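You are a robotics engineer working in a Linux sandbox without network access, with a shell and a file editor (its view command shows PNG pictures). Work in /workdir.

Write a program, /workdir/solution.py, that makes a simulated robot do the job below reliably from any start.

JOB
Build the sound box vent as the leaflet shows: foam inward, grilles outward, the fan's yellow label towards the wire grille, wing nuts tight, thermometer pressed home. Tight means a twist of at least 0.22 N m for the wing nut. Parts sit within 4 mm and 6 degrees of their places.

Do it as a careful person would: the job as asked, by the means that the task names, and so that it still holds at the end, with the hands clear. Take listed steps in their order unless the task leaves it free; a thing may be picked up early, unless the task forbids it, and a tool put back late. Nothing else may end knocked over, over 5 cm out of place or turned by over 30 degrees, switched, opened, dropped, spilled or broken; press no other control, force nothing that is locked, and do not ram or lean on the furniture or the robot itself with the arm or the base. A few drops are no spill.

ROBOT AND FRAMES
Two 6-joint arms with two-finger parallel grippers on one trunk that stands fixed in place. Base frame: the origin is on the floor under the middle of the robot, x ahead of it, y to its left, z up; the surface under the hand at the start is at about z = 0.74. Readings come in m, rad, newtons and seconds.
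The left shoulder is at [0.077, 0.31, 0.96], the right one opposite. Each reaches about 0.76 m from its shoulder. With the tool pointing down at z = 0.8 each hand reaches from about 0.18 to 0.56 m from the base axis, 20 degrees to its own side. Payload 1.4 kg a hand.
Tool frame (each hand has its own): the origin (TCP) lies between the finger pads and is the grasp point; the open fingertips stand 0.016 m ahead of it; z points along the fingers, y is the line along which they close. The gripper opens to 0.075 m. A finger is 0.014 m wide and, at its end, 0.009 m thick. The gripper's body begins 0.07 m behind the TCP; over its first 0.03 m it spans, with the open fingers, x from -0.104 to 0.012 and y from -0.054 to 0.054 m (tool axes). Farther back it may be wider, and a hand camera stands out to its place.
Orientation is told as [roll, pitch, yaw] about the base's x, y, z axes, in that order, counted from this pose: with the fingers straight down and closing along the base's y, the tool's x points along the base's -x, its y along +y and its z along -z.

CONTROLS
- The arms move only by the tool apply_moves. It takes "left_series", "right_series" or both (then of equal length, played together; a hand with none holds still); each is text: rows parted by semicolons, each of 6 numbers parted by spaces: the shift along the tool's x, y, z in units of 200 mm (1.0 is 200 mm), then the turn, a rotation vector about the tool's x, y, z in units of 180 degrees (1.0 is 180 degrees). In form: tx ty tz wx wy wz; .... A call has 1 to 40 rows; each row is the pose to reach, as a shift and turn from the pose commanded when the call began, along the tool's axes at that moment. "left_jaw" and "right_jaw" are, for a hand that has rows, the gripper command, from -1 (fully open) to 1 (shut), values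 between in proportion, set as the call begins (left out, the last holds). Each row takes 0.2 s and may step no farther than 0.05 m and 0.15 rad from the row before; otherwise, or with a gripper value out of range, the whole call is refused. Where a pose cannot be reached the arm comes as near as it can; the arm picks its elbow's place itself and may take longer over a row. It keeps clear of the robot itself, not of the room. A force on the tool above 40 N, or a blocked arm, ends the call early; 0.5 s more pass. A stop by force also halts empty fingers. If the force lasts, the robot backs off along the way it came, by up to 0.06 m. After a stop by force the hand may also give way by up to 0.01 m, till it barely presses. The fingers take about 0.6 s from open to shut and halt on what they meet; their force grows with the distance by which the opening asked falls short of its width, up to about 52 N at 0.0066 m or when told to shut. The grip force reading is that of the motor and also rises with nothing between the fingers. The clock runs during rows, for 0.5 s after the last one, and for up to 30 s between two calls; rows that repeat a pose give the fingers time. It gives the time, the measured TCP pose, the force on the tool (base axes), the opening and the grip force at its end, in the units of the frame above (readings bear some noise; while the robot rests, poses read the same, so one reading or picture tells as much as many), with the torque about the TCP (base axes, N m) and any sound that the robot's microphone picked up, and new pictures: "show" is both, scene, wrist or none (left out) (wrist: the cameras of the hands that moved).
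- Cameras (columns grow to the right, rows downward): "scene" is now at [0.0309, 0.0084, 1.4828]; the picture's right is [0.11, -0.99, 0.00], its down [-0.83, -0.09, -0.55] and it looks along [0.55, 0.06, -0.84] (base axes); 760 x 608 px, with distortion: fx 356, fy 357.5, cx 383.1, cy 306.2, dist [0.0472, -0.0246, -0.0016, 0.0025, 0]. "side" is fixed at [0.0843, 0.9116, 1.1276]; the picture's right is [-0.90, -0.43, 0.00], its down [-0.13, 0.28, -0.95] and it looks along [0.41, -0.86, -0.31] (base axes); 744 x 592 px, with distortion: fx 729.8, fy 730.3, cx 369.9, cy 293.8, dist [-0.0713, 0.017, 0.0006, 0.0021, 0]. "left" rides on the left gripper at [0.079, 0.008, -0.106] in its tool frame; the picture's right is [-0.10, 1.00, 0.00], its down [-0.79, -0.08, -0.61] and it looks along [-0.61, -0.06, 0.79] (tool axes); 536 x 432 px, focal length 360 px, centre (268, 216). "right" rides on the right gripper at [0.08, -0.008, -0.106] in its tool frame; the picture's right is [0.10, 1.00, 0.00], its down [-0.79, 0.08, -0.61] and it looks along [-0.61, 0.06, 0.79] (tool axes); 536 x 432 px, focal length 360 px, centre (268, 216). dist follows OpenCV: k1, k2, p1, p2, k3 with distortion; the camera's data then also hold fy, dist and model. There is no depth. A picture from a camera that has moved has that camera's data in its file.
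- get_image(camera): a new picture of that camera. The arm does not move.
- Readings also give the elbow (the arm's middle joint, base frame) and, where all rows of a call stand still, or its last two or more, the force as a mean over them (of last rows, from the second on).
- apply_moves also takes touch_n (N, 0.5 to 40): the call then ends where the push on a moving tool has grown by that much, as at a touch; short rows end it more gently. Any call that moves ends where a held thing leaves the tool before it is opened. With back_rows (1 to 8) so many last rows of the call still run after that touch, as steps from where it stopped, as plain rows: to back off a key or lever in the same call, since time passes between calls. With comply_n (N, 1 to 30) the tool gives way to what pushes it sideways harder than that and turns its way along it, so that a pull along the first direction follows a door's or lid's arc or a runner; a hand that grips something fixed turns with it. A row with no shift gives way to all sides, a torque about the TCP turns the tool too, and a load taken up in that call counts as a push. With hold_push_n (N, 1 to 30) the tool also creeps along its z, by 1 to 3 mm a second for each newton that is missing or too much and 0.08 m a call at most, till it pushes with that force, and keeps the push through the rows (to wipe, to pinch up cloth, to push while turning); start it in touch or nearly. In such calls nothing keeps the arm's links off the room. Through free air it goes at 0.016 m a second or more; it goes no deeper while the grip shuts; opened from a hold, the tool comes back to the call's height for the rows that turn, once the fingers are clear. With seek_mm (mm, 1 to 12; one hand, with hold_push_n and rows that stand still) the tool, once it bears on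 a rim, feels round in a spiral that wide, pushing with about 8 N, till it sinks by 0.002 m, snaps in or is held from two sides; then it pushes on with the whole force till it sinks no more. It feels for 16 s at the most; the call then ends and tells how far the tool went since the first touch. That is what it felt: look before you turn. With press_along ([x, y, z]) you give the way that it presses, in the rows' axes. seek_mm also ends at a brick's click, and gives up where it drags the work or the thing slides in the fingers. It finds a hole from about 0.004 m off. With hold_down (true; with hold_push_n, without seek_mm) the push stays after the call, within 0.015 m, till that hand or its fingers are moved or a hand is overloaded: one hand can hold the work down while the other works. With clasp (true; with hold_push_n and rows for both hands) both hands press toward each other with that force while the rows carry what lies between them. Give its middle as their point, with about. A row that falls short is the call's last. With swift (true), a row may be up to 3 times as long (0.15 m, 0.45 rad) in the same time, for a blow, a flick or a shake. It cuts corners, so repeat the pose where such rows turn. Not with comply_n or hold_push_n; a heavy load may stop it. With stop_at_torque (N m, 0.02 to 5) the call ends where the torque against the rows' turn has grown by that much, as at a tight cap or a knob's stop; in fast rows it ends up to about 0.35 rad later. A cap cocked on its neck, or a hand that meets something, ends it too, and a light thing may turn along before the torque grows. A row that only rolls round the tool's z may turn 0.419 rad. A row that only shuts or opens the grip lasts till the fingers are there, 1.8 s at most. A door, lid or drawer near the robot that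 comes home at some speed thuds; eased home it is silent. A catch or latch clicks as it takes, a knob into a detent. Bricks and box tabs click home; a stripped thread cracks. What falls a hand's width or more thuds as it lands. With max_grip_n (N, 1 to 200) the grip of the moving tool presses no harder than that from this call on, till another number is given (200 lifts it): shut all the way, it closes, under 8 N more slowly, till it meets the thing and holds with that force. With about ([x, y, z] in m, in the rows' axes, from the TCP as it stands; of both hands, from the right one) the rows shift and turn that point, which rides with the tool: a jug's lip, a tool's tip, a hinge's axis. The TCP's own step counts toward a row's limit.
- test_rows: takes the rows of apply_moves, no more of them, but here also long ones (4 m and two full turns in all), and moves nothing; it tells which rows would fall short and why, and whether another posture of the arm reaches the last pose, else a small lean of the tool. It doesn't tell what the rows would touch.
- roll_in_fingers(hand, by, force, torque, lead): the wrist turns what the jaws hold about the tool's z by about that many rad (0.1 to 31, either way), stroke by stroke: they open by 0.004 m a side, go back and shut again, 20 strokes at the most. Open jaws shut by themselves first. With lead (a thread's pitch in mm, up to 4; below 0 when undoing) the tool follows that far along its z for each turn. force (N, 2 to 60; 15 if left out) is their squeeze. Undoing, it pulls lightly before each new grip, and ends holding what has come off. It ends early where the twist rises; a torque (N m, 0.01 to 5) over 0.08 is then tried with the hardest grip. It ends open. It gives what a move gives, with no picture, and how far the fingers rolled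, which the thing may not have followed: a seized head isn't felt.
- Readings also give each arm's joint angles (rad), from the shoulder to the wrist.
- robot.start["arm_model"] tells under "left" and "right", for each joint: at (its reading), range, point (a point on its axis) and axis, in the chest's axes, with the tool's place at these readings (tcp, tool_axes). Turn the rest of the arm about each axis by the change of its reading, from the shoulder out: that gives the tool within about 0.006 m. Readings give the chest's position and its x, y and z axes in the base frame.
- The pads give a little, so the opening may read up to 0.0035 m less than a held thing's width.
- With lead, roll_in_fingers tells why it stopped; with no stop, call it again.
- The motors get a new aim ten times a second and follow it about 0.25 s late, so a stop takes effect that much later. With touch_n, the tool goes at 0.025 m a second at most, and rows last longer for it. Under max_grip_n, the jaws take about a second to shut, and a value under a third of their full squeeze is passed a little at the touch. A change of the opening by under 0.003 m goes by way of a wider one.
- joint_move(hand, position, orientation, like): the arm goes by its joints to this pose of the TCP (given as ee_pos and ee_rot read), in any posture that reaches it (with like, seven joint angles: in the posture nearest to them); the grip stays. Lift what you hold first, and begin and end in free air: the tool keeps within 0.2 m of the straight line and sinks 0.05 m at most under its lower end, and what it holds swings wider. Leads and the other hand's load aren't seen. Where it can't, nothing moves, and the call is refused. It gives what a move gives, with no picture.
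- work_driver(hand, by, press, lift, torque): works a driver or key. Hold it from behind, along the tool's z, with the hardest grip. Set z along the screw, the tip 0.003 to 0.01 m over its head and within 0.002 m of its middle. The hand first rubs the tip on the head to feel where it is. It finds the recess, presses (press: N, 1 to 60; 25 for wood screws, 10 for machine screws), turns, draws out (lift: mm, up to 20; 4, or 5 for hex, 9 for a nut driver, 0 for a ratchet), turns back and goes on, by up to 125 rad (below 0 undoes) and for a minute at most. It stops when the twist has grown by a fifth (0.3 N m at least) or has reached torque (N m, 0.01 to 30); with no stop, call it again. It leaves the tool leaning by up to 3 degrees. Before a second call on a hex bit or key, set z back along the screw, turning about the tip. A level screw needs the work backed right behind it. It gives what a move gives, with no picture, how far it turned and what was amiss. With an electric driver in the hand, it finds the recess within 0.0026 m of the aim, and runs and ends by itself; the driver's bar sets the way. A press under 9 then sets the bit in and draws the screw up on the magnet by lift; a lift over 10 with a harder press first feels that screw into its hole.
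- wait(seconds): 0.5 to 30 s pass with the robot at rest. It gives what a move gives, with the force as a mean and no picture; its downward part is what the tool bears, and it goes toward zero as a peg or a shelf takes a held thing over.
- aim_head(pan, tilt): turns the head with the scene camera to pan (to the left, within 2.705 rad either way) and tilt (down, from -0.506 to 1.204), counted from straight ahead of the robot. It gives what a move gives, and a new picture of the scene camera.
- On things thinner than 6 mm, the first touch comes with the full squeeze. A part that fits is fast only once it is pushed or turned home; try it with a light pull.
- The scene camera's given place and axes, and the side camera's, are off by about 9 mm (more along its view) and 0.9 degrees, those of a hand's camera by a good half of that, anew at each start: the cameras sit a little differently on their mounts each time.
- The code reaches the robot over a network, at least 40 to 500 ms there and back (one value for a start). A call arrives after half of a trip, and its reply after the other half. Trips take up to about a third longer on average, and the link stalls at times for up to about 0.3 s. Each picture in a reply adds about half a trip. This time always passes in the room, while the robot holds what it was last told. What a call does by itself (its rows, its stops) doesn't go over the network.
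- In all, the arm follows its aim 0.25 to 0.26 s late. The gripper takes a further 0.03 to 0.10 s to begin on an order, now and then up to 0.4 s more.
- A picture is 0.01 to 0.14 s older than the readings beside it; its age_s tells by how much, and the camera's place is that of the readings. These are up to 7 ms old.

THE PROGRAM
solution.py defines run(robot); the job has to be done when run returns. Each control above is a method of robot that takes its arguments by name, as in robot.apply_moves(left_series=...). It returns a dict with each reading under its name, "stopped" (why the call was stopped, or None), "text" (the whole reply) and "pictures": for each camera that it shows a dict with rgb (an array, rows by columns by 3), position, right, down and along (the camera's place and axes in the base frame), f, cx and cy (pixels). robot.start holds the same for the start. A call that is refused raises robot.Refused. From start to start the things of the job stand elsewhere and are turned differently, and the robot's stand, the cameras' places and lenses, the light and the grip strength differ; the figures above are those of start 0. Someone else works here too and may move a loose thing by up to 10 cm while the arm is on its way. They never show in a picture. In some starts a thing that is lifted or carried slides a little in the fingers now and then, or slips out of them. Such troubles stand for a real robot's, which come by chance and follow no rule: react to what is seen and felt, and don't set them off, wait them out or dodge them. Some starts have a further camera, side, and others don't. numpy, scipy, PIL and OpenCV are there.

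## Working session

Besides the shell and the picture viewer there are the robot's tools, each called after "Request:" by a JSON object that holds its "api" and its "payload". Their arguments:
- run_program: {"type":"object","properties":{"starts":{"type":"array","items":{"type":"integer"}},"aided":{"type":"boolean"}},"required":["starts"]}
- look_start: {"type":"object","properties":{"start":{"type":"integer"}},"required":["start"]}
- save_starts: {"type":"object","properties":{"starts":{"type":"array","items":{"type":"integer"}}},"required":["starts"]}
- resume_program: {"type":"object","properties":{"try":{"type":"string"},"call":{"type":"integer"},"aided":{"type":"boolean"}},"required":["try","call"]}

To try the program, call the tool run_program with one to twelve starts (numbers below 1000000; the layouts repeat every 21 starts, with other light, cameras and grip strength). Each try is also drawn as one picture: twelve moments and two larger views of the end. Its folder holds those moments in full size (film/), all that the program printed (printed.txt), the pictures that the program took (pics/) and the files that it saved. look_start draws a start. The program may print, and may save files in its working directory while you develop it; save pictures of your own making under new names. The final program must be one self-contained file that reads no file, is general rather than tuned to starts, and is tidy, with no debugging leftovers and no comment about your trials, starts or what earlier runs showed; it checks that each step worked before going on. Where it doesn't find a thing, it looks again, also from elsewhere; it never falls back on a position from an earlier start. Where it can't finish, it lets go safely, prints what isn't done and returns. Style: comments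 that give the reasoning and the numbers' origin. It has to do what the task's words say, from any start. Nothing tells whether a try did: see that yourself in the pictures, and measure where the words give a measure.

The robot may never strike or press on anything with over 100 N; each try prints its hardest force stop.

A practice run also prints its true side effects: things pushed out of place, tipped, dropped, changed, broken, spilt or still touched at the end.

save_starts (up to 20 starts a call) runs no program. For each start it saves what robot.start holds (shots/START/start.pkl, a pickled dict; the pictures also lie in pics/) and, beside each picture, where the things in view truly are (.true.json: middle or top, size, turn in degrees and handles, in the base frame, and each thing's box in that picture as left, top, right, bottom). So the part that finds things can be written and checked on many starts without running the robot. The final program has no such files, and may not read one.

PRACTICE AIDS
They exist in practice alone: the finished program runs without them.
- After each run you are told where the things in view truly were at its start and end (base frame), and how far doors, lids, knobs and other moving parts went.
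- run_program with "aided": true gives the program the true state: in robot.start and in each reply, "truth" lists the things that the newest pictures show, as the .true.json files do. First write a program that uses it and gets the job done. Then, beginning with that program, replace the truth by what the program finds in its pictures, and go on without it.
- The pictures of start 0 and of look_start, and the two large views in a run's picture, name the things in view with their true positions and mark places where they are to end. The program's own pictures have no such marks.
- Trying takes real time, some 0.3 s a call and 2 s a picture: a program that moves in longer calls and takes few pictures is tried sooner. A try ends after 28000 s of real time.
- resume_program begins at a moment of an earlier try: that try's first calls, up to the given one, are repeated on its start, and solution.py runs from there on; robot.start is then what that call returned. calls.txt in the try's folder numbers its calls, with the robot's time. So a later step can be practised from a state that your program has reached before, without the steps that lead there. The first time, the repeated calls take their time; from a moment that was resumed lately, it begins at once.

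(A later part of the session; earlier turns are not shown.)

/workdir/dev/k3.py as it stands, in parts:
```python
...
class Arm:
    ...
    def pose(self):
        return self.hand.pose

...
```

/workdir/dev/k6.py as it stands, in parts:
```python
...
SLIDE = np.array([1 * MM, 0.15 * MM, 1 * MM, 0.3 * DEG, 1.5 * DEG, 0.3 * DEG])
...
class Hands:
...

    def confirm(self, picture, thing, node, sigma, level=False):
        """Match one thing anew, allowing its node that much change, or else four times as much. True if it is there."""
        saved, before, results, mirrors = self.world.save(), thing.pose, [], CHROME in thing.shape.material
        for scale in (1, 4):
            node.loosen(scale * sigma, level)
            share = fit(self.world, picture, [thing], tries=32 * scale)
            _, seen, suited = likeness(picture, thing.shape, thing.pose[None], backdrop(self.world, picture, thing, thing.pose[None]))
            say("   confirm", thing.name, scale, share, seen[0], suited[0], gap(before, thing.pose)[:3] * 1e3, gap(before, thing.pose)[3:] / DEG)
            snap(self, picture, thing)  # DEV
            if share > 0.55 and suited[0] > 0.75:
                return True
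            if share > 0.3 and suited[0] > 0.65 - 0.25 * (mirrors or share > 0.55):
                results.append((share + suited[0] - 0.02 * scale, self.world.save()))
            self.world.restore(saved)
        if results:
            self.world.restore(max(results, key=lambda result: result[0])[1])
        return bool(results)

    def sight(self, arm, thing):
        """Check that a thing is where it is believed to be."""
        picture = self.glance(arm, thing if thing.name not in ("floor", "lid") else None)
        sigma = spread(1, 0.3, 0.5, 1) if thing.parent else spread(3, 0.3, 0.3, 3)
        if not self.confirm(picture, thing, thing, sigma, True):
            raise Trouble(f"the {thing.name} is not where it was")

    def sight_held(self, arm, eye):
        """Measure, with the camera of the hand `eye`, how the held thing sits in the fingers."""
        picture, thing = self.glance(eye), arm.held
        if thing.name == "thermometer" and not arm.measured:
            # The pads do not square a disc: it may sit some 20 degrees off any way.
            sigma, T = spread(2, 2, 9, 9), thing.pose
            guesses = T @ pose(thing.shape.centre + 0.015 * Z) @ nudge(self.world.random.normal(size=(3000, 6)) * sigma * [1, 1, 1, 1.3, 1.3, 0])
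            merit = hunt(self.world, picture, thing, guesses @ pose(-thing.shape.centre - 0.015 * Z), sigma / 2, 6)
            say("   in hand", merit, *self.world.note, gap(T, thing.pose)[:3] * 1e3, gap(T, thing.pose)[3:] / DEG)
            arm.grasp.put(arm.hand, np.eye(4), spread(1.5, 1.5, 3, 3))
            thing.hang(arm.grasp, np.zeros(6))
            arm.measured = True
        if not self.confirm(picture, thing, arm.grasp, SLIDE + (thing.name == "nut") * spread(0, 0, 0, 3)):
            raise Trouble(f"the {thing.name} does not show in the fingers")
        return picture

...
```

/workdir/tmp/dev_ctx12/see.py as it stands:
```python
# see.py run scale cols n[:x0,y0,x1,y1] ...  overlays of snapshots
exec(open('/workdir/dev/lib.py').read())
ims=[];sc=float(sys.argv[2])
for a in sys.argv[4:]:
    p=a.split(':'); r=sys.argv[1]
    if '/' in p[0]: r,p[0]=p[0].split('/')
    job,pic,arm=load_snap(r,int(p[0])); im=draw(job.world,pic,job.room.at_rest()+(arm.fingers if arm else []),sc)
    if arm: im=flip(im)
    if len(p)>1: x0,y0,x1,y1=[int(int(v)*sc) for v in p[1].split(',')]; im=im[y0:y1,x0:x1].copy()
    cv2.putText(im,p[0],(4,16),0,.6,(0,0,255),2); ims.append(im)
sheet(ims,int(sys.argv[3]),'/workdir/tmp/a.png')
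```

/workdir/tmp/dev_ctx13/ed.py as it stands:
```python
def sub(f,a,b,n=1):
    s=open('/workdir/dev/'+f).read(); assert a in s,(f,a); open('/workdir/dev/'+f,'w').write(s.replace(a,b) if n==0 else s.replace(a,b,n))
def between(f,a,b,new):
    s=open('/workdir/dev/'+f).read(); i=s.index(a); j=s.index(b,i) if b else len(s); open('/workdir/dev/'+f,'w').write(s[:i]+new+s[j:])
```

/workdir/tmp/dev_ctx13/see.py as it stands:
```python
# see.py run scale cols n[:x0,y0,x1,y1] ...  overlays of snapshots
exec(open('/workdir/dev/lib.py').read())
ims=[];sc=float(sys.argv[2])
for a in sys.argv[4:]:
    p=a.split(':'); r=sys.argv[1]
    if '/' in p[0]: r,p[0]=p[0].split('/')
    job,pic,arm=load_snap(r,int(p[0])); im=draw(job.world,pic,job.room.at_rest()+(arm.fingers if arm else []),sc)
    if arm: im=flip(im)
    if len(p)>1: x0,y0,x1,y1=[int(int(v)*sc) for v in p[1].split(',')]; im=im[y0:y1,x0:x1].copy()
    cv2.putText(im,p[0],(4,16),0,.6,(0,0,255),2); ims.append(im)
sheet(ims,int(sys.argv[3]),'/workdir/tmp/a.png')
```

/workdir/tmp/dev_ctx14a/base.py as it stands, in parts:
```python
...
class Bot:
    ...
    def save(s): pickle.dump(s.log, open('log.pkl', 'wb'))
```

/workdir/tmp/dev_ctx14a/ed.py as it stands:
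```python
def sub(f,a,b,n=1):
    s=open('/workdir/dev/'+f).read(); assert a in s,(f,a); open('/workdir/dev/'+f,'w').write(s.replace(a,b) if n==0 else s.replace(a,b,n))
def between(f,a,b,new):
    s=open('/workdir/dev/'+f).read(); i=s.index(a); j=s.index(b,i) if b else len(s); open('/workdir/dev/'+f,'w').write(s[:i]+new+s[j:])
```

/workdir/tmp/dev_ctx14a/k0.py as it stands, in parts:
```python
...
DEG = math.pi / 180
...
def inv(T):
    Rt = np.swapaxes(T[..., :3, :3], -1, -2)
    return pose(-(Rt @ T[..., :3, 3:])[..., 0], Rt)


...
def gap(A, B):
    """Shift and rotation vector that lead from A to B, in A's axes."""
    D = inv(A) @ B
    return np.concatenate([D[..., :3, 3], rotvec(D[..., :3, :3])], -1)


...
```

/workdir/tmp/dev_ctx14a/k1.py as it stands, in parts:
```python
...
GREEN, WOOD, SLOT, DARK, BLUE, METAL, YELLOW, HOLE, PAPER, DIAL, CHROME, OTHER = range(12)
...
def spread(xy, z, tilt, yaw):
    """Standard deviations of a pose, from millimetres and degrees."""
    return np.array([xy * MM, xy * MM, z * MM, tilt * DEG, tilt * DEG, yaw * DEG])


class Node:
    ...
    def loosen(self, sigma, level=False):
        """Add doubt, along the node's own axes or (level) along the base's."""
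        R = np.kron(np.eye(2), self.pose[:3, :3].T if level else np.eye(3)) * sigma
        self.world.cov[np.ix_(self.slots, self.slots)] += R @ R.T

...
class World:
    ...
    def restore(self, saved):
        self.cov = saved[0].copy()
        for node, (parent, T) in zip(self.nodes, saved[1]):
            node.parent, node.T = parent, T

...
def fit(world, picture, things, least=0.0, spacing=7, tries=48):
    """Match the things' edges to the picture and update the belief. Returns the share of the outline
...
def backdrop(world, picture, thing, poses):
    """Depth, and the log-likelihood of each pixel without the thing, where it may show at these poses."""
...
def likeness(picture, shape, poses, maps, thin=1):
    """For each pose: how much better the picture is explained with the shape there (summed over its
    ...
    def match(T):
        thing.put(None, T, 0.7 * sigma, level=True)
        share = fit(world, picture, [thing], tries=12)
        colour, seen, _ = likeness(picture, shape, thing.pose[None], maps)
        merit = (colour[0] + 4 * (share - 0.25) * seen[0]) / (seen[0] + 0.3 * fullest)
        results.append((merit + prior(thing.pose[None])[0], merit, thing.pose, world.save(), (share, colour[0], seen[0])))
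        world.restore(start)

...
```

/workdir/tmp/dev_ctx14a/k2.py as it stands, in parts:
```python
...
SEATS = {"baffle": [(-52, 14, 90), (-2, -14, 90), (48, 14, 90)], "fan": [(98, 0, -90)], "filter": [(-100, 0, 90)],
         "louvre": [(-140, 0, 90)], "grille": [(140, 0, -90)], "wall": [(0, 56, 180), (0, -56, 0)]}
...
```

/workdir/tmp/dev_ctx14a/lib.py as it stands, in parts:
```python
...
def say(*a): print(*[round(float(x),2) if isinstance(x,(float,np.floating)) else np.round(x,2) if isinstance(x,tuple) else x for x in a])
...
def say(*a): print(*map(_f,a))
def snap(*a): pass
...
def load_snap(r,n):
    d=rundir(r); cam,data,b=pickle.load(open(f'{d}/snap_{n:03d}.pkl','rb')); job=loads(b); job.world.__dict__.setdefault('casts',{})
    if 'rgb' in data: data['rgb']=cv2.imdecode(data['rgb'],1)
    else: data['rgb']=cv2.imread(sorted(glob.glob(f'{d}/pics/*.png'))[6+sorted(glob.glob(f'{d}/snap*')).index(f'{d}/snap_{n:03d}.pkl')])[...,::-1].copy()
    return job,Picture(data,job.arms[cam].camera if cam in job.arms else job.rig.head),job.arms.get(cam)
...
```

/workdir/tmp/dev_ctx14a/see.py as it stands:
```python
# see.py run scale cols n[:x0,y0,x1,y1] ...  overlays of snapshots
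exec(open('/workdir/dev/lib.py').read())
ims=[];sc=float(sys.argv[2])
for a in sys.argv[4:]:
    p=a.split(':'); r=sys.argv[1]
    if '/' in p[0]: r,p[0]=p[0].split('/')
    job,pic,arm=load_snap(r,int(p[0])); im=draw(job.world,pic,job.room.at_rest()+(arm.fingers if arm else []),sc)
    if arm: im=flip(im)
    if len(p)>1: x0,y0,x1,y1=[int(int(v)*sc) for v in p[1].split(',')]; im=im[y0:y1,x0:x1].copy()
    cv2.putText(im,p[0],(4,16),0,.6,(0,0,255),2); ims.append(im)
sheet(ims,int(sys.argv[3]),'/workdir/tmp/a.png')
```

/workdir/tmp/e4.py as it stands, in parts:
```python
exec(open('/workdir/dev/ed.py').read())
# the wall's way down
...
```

```bash
cd /workdir; export OMP_NUM_THREADS=1; python dev/see.py 035_start271 1.0 3 186 200 239; sed -n '/^def fit/,$p' dev/k1.py
```

```text
def fit(world, picture, things, least=0.0, spacing=7, tries=48):
    """Match the things' edges to the picture and update the belief. Returns the share of the outline
    that was found; if that is under `least`, the belief stays as it was."""
    before = [node.T for node in world.nodes]
    values, vectors = np.linalg.eigh(world.cov)
    L = vectors[:, values > 1e-14] * np.sqrt(values[values > 1e-14])
    state, share = np.zeros(L.shape[1]), 0.0
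    for stage in range(3):
        s = world.outline(picture, things, spacing)
        if s["length"].sum() < 30:
            share = 0.0
            break
        # Only the few directions that this picture depends on are searched.
        U, gains, V = np.linalg.svd(world.slopes(picture, s) @ L, full_matrices=False)
        V = V[gains > 0.05 * math.sqrt(len(U)) / 4]
        A = U[:, :len(V)] * gains[:len(V)]
        z0 = V @ state
        sigma = np.sqrt((A ** 2).sum(1).mean())
        reach = int(np.clip(2.5 * sigma + 4, 6, 45 if stage == 0 else 10 if stage == 1 else 6))
        places, strength = edge_peaks(picture, s, reach)
        places = places + (A @ z0)[:, None]
        # Points of one edge share their errors (0.5 px of blur, 0.25 mm of shape), so long edges count less.
        run = np.bincount(s["edge"], s["length"])[s["edge"]]
        noise = 0.5 ** 2 + (0.25 * MM * picture.f[0] / s["depth"]) ** 2
        worth = s["plain"] * s["length"] / np.sqrt(12 * np.maximum(run, 12))
        if stage == 0:
            z = world.random.normal(size=(tries, len(V))) * np.linspace(0, 1.4, tries)[:, None]
            wide = np.geomspace(np.clip(sigma / 2, 1.5, 9), 1.2, 12)
        else:
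            z, wide = z0[None], np.geomspace(2.5 if stage == 1 else 1.3, 1.0, 6)
        z, found, trust = settle(A, places, strength, worth / noise, z, wide)
        best = np.argmax(np.log(found + 0.12) @ worth - 0.5 * (z ** 2).sum(1))
        change = V.T @ z[best] - state
        world.shift(L @ change)
        state += change
        share = np.average(found[best], weights=s["plain"] * s["length"]) * (state @ state < 25 + 2 * len(V))
        world.last = dict(s, found=found[best], off=np.take_along_axis(places - (A @ z[best])[:, None], np.argmax(strength * np.exp(-0.5 * ((places - (A @ z[best])[:, None]) / 1.5) ** 2), 1)[:, None], 1)[:, 0], z=z[best])  # DEV
    if share <= least:
        for node, T in zip(world.nodes, before):
            node.T = T
        return share
    B = L @ V.T
    world.cov -= B @ (np.eye(len(V)) - np.linalg.inv((A.T * trust[best]) @ A + np.eye(len(V)))) @ B.T
    return share


def backdrop(world, picture, thing, poses):
    """Depth, and the log-likelihood of each pixel without the thing, where it may show at these poses."""
    middle = carry(inv(picture.camera.pose), carry(poses, thing.shape.centre))
    reach = thing.shape.radius * picture.f[0] / np.maximum(middle[:, 2:], 0.08) * 1.5
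    low = np.clip((picture.pixels(middle) - reach).min(0), 0, picture.size - 4).astype(int)
    high = np.clip((picture.pixels(middle) + reach).max(0), low + 3, picture.size).astype(int)
    step = int(max(1, math.sqrt(np.prod(high - low) / 15000)))
    grid = np.stack(np.meshgrid(*(np.arange(a, b, step) + (step - 1) / 2 for a, b in zip(low, high))), -1)
    hidden = [node for node in world.nodes if thing in node.line]
    depth, _, material, _ = world.cast(picture.camera.pose[:3, 3], picture.rays(grid.reshape(-1, 2)), hidden)
    depth, material = (np.kron(v.reshape(grid.shape[:2]), np.ones((step, step), int))[:high[1] - low[1], :high[0] - low[0]]
                       for v in (depth, material))
    window = np.s_[low[1]:high[1], low[0]:high[0]]
    maps = np.zeros((2,) + picture.rgb.shape[:2], np.float32)
    suit = np.take_along_axis(picture.suits[window], material[..., None], 2)[..., 0]
    maps[0][window], maps[1][window] = depth, np.log(0.1 + np.where(material == OTHER, picture.unknown[window], suit))
    return maps


def likeness(picture, shape, poses, maps, thin=1):
    """For each pose: how much better the picture is explained with the shape there (summed over its
    pixels), how many pixels of it should show, and the share of them that suit their material."""
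    points, normals, material, area = (v[::thin] for v in shape.spots)
    points, normals = points.astype(np.float32), normals.astype(np.float32)
    result = []
    for first in range(0, len(poses), 2000):
        T = (inv(picture.camera.pose) @ poses[first:first + 2000]).astype(np.float32)
        X = carry(T, points)
        facing = -(carry(inv(T), np.zeros(3)) @ -normals.T + (points * normals).sum(1))
        which, spot = np.nonzero((facing > 0) & (X[..., 2] > 0.03))
        X, facing = X[which, spot], facing[which, spot]
        pixel = picture.pixels(X)
        x, y = np.clip(np.rint(pixel), 0, picture.size - 1).astype(int).T
        size = thin * area[spot] * facing * picture.f[0] ** 2 / X[:, 2] ** 3
        size *= picture.inside(pixel, 0) & (X[:, 2] < maps[0, y, x] + 0.006)
        suit = picture.suits[y, x, material[spot]]
        gain = np.where(np.isin(material[spot], (OTHER, HOLE)), 0, np.log(0.1 + suit) - maps[1, y, x])
        result.append([np.bincount(which, v * size, len(T)) for v in (gain, 1, suit)])
    gain, size, suited = np.hstack(result)
    return gain, size, suited / np.maximum(size, 1)


def edginess(picture, shape, poses, maps, reach):
    """For each pose: how well the picture shows edges within reach (pixels) of the shape's own."""
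    points, ways, one, two = shape.seams
    T = inv(picture.camera.pose) @ poses
    a, b = (carry(inv(T), np.zeros(3)) @ normals.T > (points * normals).sum(1) for normals in (one, two))
    which, spot = np.nonzero((a != b) | (a & ((one * two).sum(1) < 0.6)))
    X = carry(T, points)[which, spot]
    pixel = picture.pixels(X)
    along = picture.pixels(X + 1e-3 * (T[which, :3, :3] @ ways[spot, :, None])[..., 0]) - pixel
    x, y = np.clip(np.rint(pixel), 0, picture.size - 1).astype(int).T
    length = np.linalg.norm(along, axis=1) * picture.inside(pixel, 0) * (X[:, 2] < maps[0, y, x] + 0.006)
    found = picture.edges(reach)[np.rint(np.arctan2(along[:, 0], -along[:, 1]) * 6 / math.pi).astype(int) % 6, y, x]
    return np.bincount(which, found * length, len(T)) / (np.bincount(which, length, len(T)) + 1)


def distinct(shape, poses, rank, count):
    """The numbers of the best poses that differ from each other."""
    marks, rank, chosen = carry(poses, shape.centre + 0.6 * shape.radius * np.eye(3)), rank.copy(), []
    while len(chosen) < count and np.isfinite(rank.max()):
        chosen.append(k := rank.argmax())
        # A pose's neighbours lose some rank, so that other places get their turn too.
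        rank -= 0.1 * abs(rank[k]) * (np.linalg.norm((marks - marks[k]).mean(1), axis=1) < shape.radius)
        rank[np.linalg.norm(marks - marks[k], axis=2).max(1) < 0.25 * shape.radius + 0.003] = -np.inf
    return chosen


def hunt(world, picture, thing, poses, sigma, keep=3, prior=lambda T: np.zeros(len(T)), twins=()):
    """Find a thing among many guessed poses: rank them by colour, then by edges too; improve the best by
    trial; match the best of those exactly, and last the poses that look nearly the same (twins: groups of
    turns in its own axes). The belief is updated with the best match, whose merit is returned."""
    shape, maps = thing.shape, backdrop(world, picture, thing, poses)
    gain, size, _ = likeness(picture, shape, poses, maps, 4)
    fullest = max(size[gain.argmax()], 30)
    blur = sigma[0] * picture.f[0] / np.linalg.norm(poses[gain.argmax(), :3, 3] - picture.camera.pose[:3, 3])
    poses = poses[np.argsort(-gain - prior(poses) * fullest)[:5000]]

    def worth(T, scale):
        gain, size, _ = likeness(picture, shape, T, maps, 2)
        return gain + 4 * size * edginess(picture, shape, T, maps, int(np.clip(scale * blur, 1, 9)) | 1)

    poses = poses[distinct(shape, poses, worth(poses, 1) + prior(poses) * fullest, 8 * keep)]
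    for scale in (1, 0.7, 0.4, 0.25):
        steps = world.random.normal(size=(len(poses), 30, 6)) * sigma * np.linspace(0, scale, 30)[:, None]
        middles = pose(carry(poses, shape.centre))[:, None]
        near = middles @ nudge(steps.reshape(-1, 6)).reshape(-1, 30, 4, 4) @ inv(middles) @ poses[:, None]
        rank = worth(near.reshape(-1, 4, 4), scale).reshape(-1, 30)
        poses = near[range(len(poses)), rank.argmax(1)]
    start, results = world.save(), []

    def match(T):
        thing.put(None, T, 0.7 * sigma, level=True)
        share = fit(world, picture, [thing], tries=12)
        colour, seen, _ = likeness(picture, shape, thing.pose[None], maps)
        merit = (colour[0] + 4 * (share - 0.25) * seen[0]) / (seen[0] + 0.3 * fullest)
        results.append((merit + prior(thing.pose[None])[0], merit, thing.pose, world.save(), (share, colour[0], seen[0])))
        world.restore(start)

    for k in distinct(shape, poses, rank.max(1) + prior(poses) * fullest, keep):
        match(poses[k])
    for turns in twins:
        for T in max(results, key=lambda result: result[0])[2] @ turns:
            match(T)
    best = max(results, key=lambda result: result[0])
    world.restore(best[3])
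    thing.share = best[4][0]
    world.note = best[4], [round(r[0], 2) for r in results]  # DEV
    return best[1]
```

View /workdir/tmp/a.png

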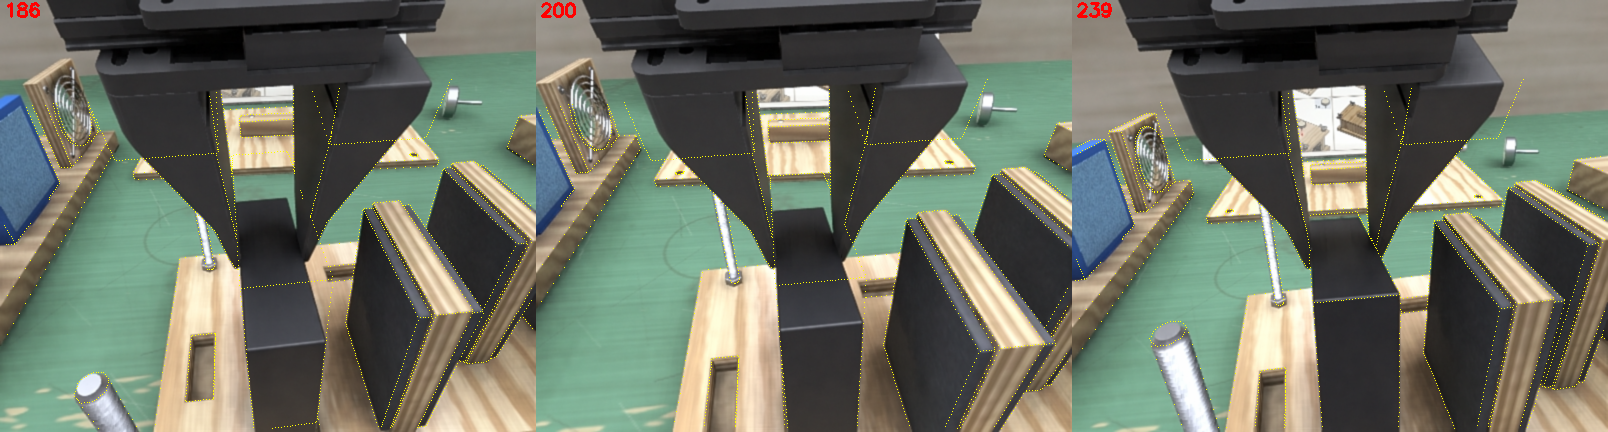

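```bash
cd /workdir; export OMP_NUM_THREADS=1 OPENBLAS_NUM_THREADS=1; cat > tmp/e5.py <<'EOF'
exec(open('/workdir/dev/ed.py').read())
between('k6.py', "    def confirm(self", "    def sight(self", '''    def confirm(self, picture, thing, node, sigmas, level=False):
        """Match one thing anew, allowing its node each of these changes in turn; a wider one has to find more. True if it is there."""
        saved, results, mirrors = self.world.save(), [], CHROME in thing.shape.material
        before = thing.pose  # DEV
        for stage, sigma in enumerate(sigmas):
            node.loosen(sigma, level)
            share = fit(self.world, picture, [thing], tries=32 * (1 + 3 * stage))
            suited = likeness(picture, thing.shape, thing.pose[None], backdrop(self.world, picture, thing, thing.pose[None]))[2][0]
            say("   confirm", thing.name, stage, share, suited, gap(before, thing.pose)[:3] * 1e3, gap(before, thing.pose)[3:] / DEG)
            snap(self, picture, thing)  # DEV
            if share > 0.55 and suited > 0.75 and stage < 2:
                return True
            if share > 0.3 and suited > 0.65 - 0.25 * (mirrors or share > 0.55):
                results.append((share + suited - 0.06 * stage ** 2, self.world.save()))
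            self.world.restore(saved)
        if results:
            self.world.restore(max(results, key=lambda result: result[0])[1])
        return bool(results)

''')
sub('k6.py', "self.confirm(picture, thing, thing, sigma, True)", "self.confirm(picture, thing, thing, [sigma, 4 * sigma], True)")
sub('k6.py', '''        if not self.confirm(picture, thing, arm.grasp, SLIDE + (thing.name == "nut") * spread(0, 0, 0, 3)):''',
'''        sigma = SLIDE + (thing.name == "nut") * spread(0, 0, 0, 3)
        # A panel that slips may stay in the fingers, some 15 mm and 20 degrees from where it was.
        slipped = [sigma * [9, 2, 9, 2, 9, 2]] * (thing.name in SEATS)
        if not self.confirm(picture, thing, arm.grasp, [sigma, 4 * sigma, *slipped]):''')
EOF
python tmp/e5.py; cat > tmp/t3.py <<'EOF'
exec(open('/workdir/dev/lib.py').read())
for n in (186,186,200,225):
    job,pic,arm=load_snap('035_start271',n); job.world.random=np.random.default_rng()
    print(n); job.confirm(pic,arm.held,arm.grasp,[SLIDE,4*SLIDE,SLIDE*[9,2,9,2,9,2]]); print('   ->',(inv(arm.held.pose)@arm.pose)[:3,3]*1e3,(inv(arm.held.pose)@arm.pose)[:3,2])
EOF
python tmp/t3.py; python - <<'EOF'
import glob,re,collections
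tot=collections.Counter()
for f in sorted(glob.glob('/workdir/runs/0*/out.txt')):
    last=None; picks=collections.Counter(); ev=[]; n=0
    for l in open(f):
        m=re.match(r'\s*plan (\w+) \(',l)
        if m: last=m.group(1)
        if l.strip().startswith('width'): picks[last]+=1; n+=1
        if '!!' in l and 'left the tool' in l: ev.append((last,n,re.search(r'row \d+',l).group(0)))
    tot+=picks
    if n>8 or ev: print(f[14:-8],n,'walls',picks['wall'],ev)
print(tot)
EOF
```

```text
186
   confirm fan 0 0.40 0.78 [0.0 -0.0 -0.3] [0.0 0.1 -0.0]
   confirm fan 1 0.47 0.82 [-0.6 -0.0 -8.6] [0.1 1.4 -0.2]
   confirm fan 2 0.48 0.82 [-0.4 -0.0 -8.8] [0.1 1.1 -0.1]
   -> [-1.99  0.54 64.95] [ 0.31 -0.01 -0.95]
186
   confirm fan 0 0.40 0.78 [0.0 -0.0 -0.3] [0.0 0.1 -0.0]
   confirm fan 1 0.47 0.81 [-0.6 -0.0 -8.6] [0.1 1.2 -0.2]
   confirm fan 2 0.50 0.81 [-0.1 -0.0 -9.0] [0.1 0.4 -0.1]
   -> [-1.83  0.53 64.99] [ 0.31 -0.01 -0.95]
200
   confirm fan 0 0.51 0.85 [-0.9 0.0 -1.2] [0.1 1.1 -0.1]
   confirm fan 1 0.50 0.86 [-0.8 -0.0 -1.3] [0.2 1.2 -0.2]
   confirm fan 2 0.51 0.86 [-0.7 0.0 -1.3] [0.1 1.2 -0.1]
   -> [-2.29  0.4  63.43] [ 0.42 -0.01 -0.91]
225
   confirm fan 0 0.50 0.87 [0.1 -0.0 -0.1] [0.0 -0.0 -0.0]
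   confirm fan 1 0.51 0.90 [0.9 -0.1 -2.6] [-0.1 -1.3 -0.0]
   confirm fan 2 0.47 0.91 [4.9 -0.8 -4.9] [-0.7 -7.2 -0.5]
   -> [-3.24  0.57 67.77] [ 0.43 -0.02 -0.9 ]
016_start24 21 walls 4 []
016_start34 9 walls 0 [('baffle', 3, 'row 12')]
020_start45 12 walls 4 [('wall', 2, 'row 8')]
021_start85 5 walls 0 [('baffle', 4, 'row 9')]
022_start87 13 walls 3 []
022_start98 11 walls 3 []
023_start108 23 walls 3 []
023_start119 21 walls 3 []
025_start133 9 walls 4 []
026_start156 13 walls 0 []
026_start159 1 walls 0 [('floor', 1, 'row 6')]
027_start148 9 walls 0 [('lid', 6, 'row 8')]
028_start174 5 walls 0 [('lid', 2, 'row 8')]
029_start199 14 walls 3 []
029_start201 13 walls 3 []
030_start216 9 walls 0 [('floor', 1, 'row 5')]
033_start234 28 walls 3 [('nut', 25, 'row 8')]
033_start239 25 walls 4 [('wall', 11, 'row 7')]
034_start246 11 walls 3 [('wall', 11, 'row 8')]
034_start248 33 walls 3 []
035_start252 34 walls 3 []
035_start271 15 walls 3 [('wall', 15, 'row 8')]
Counter({'baffle': 67, 'nut': 64, 'wall': 52, 'buffer': 45, 'louvre': 36, 'floor': 24, 'lid': 23, 'grille': 21, 'fan': 16, 'filter': 14, 'thermometer': 6})
```

```bash
cd /workdir; ls; cat mk.sh; wc -l dev/k*.py dev/xlog.py; cat mockall.sh
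```

```text
dev
mk.sh
mockall.sh
pics
runs
shots
solution.py
start0
tmp
#!/bin/bash
cd /workdir; cat dev/k[0-9].py dev/xlog.py > solution.py
echo "MODE = ${1:-'full'}" >> solution.py
python -c "import ast;ast.parse(open('solution.py').read())"
   140 dev/k0.py
   519 dev/k1.py
    61 dev/k2.py
   317 dev/k3.py
   280 dev/k4.py
   266 dev/k5.py
   648 dev/k6.py
   366 dev/k7.py
    67 dev/xlog.py
  2664 total
#!/bin/bash
# mockall.sh verbose layouts...
cd /workdir; export OMP_NUM_THREADS=1 OPENBLAS_NUM_THREADS=1; V=$1; shift
printf '%s\n' "$@" | xargs -P2 -I{} sh -c "python dev/mock.py $V {} > tmp/mock_{}.txt 2>&1"
for l in "$@"; do tail -1 tmp/mock_$l.txt | cut -c1-330; done
```

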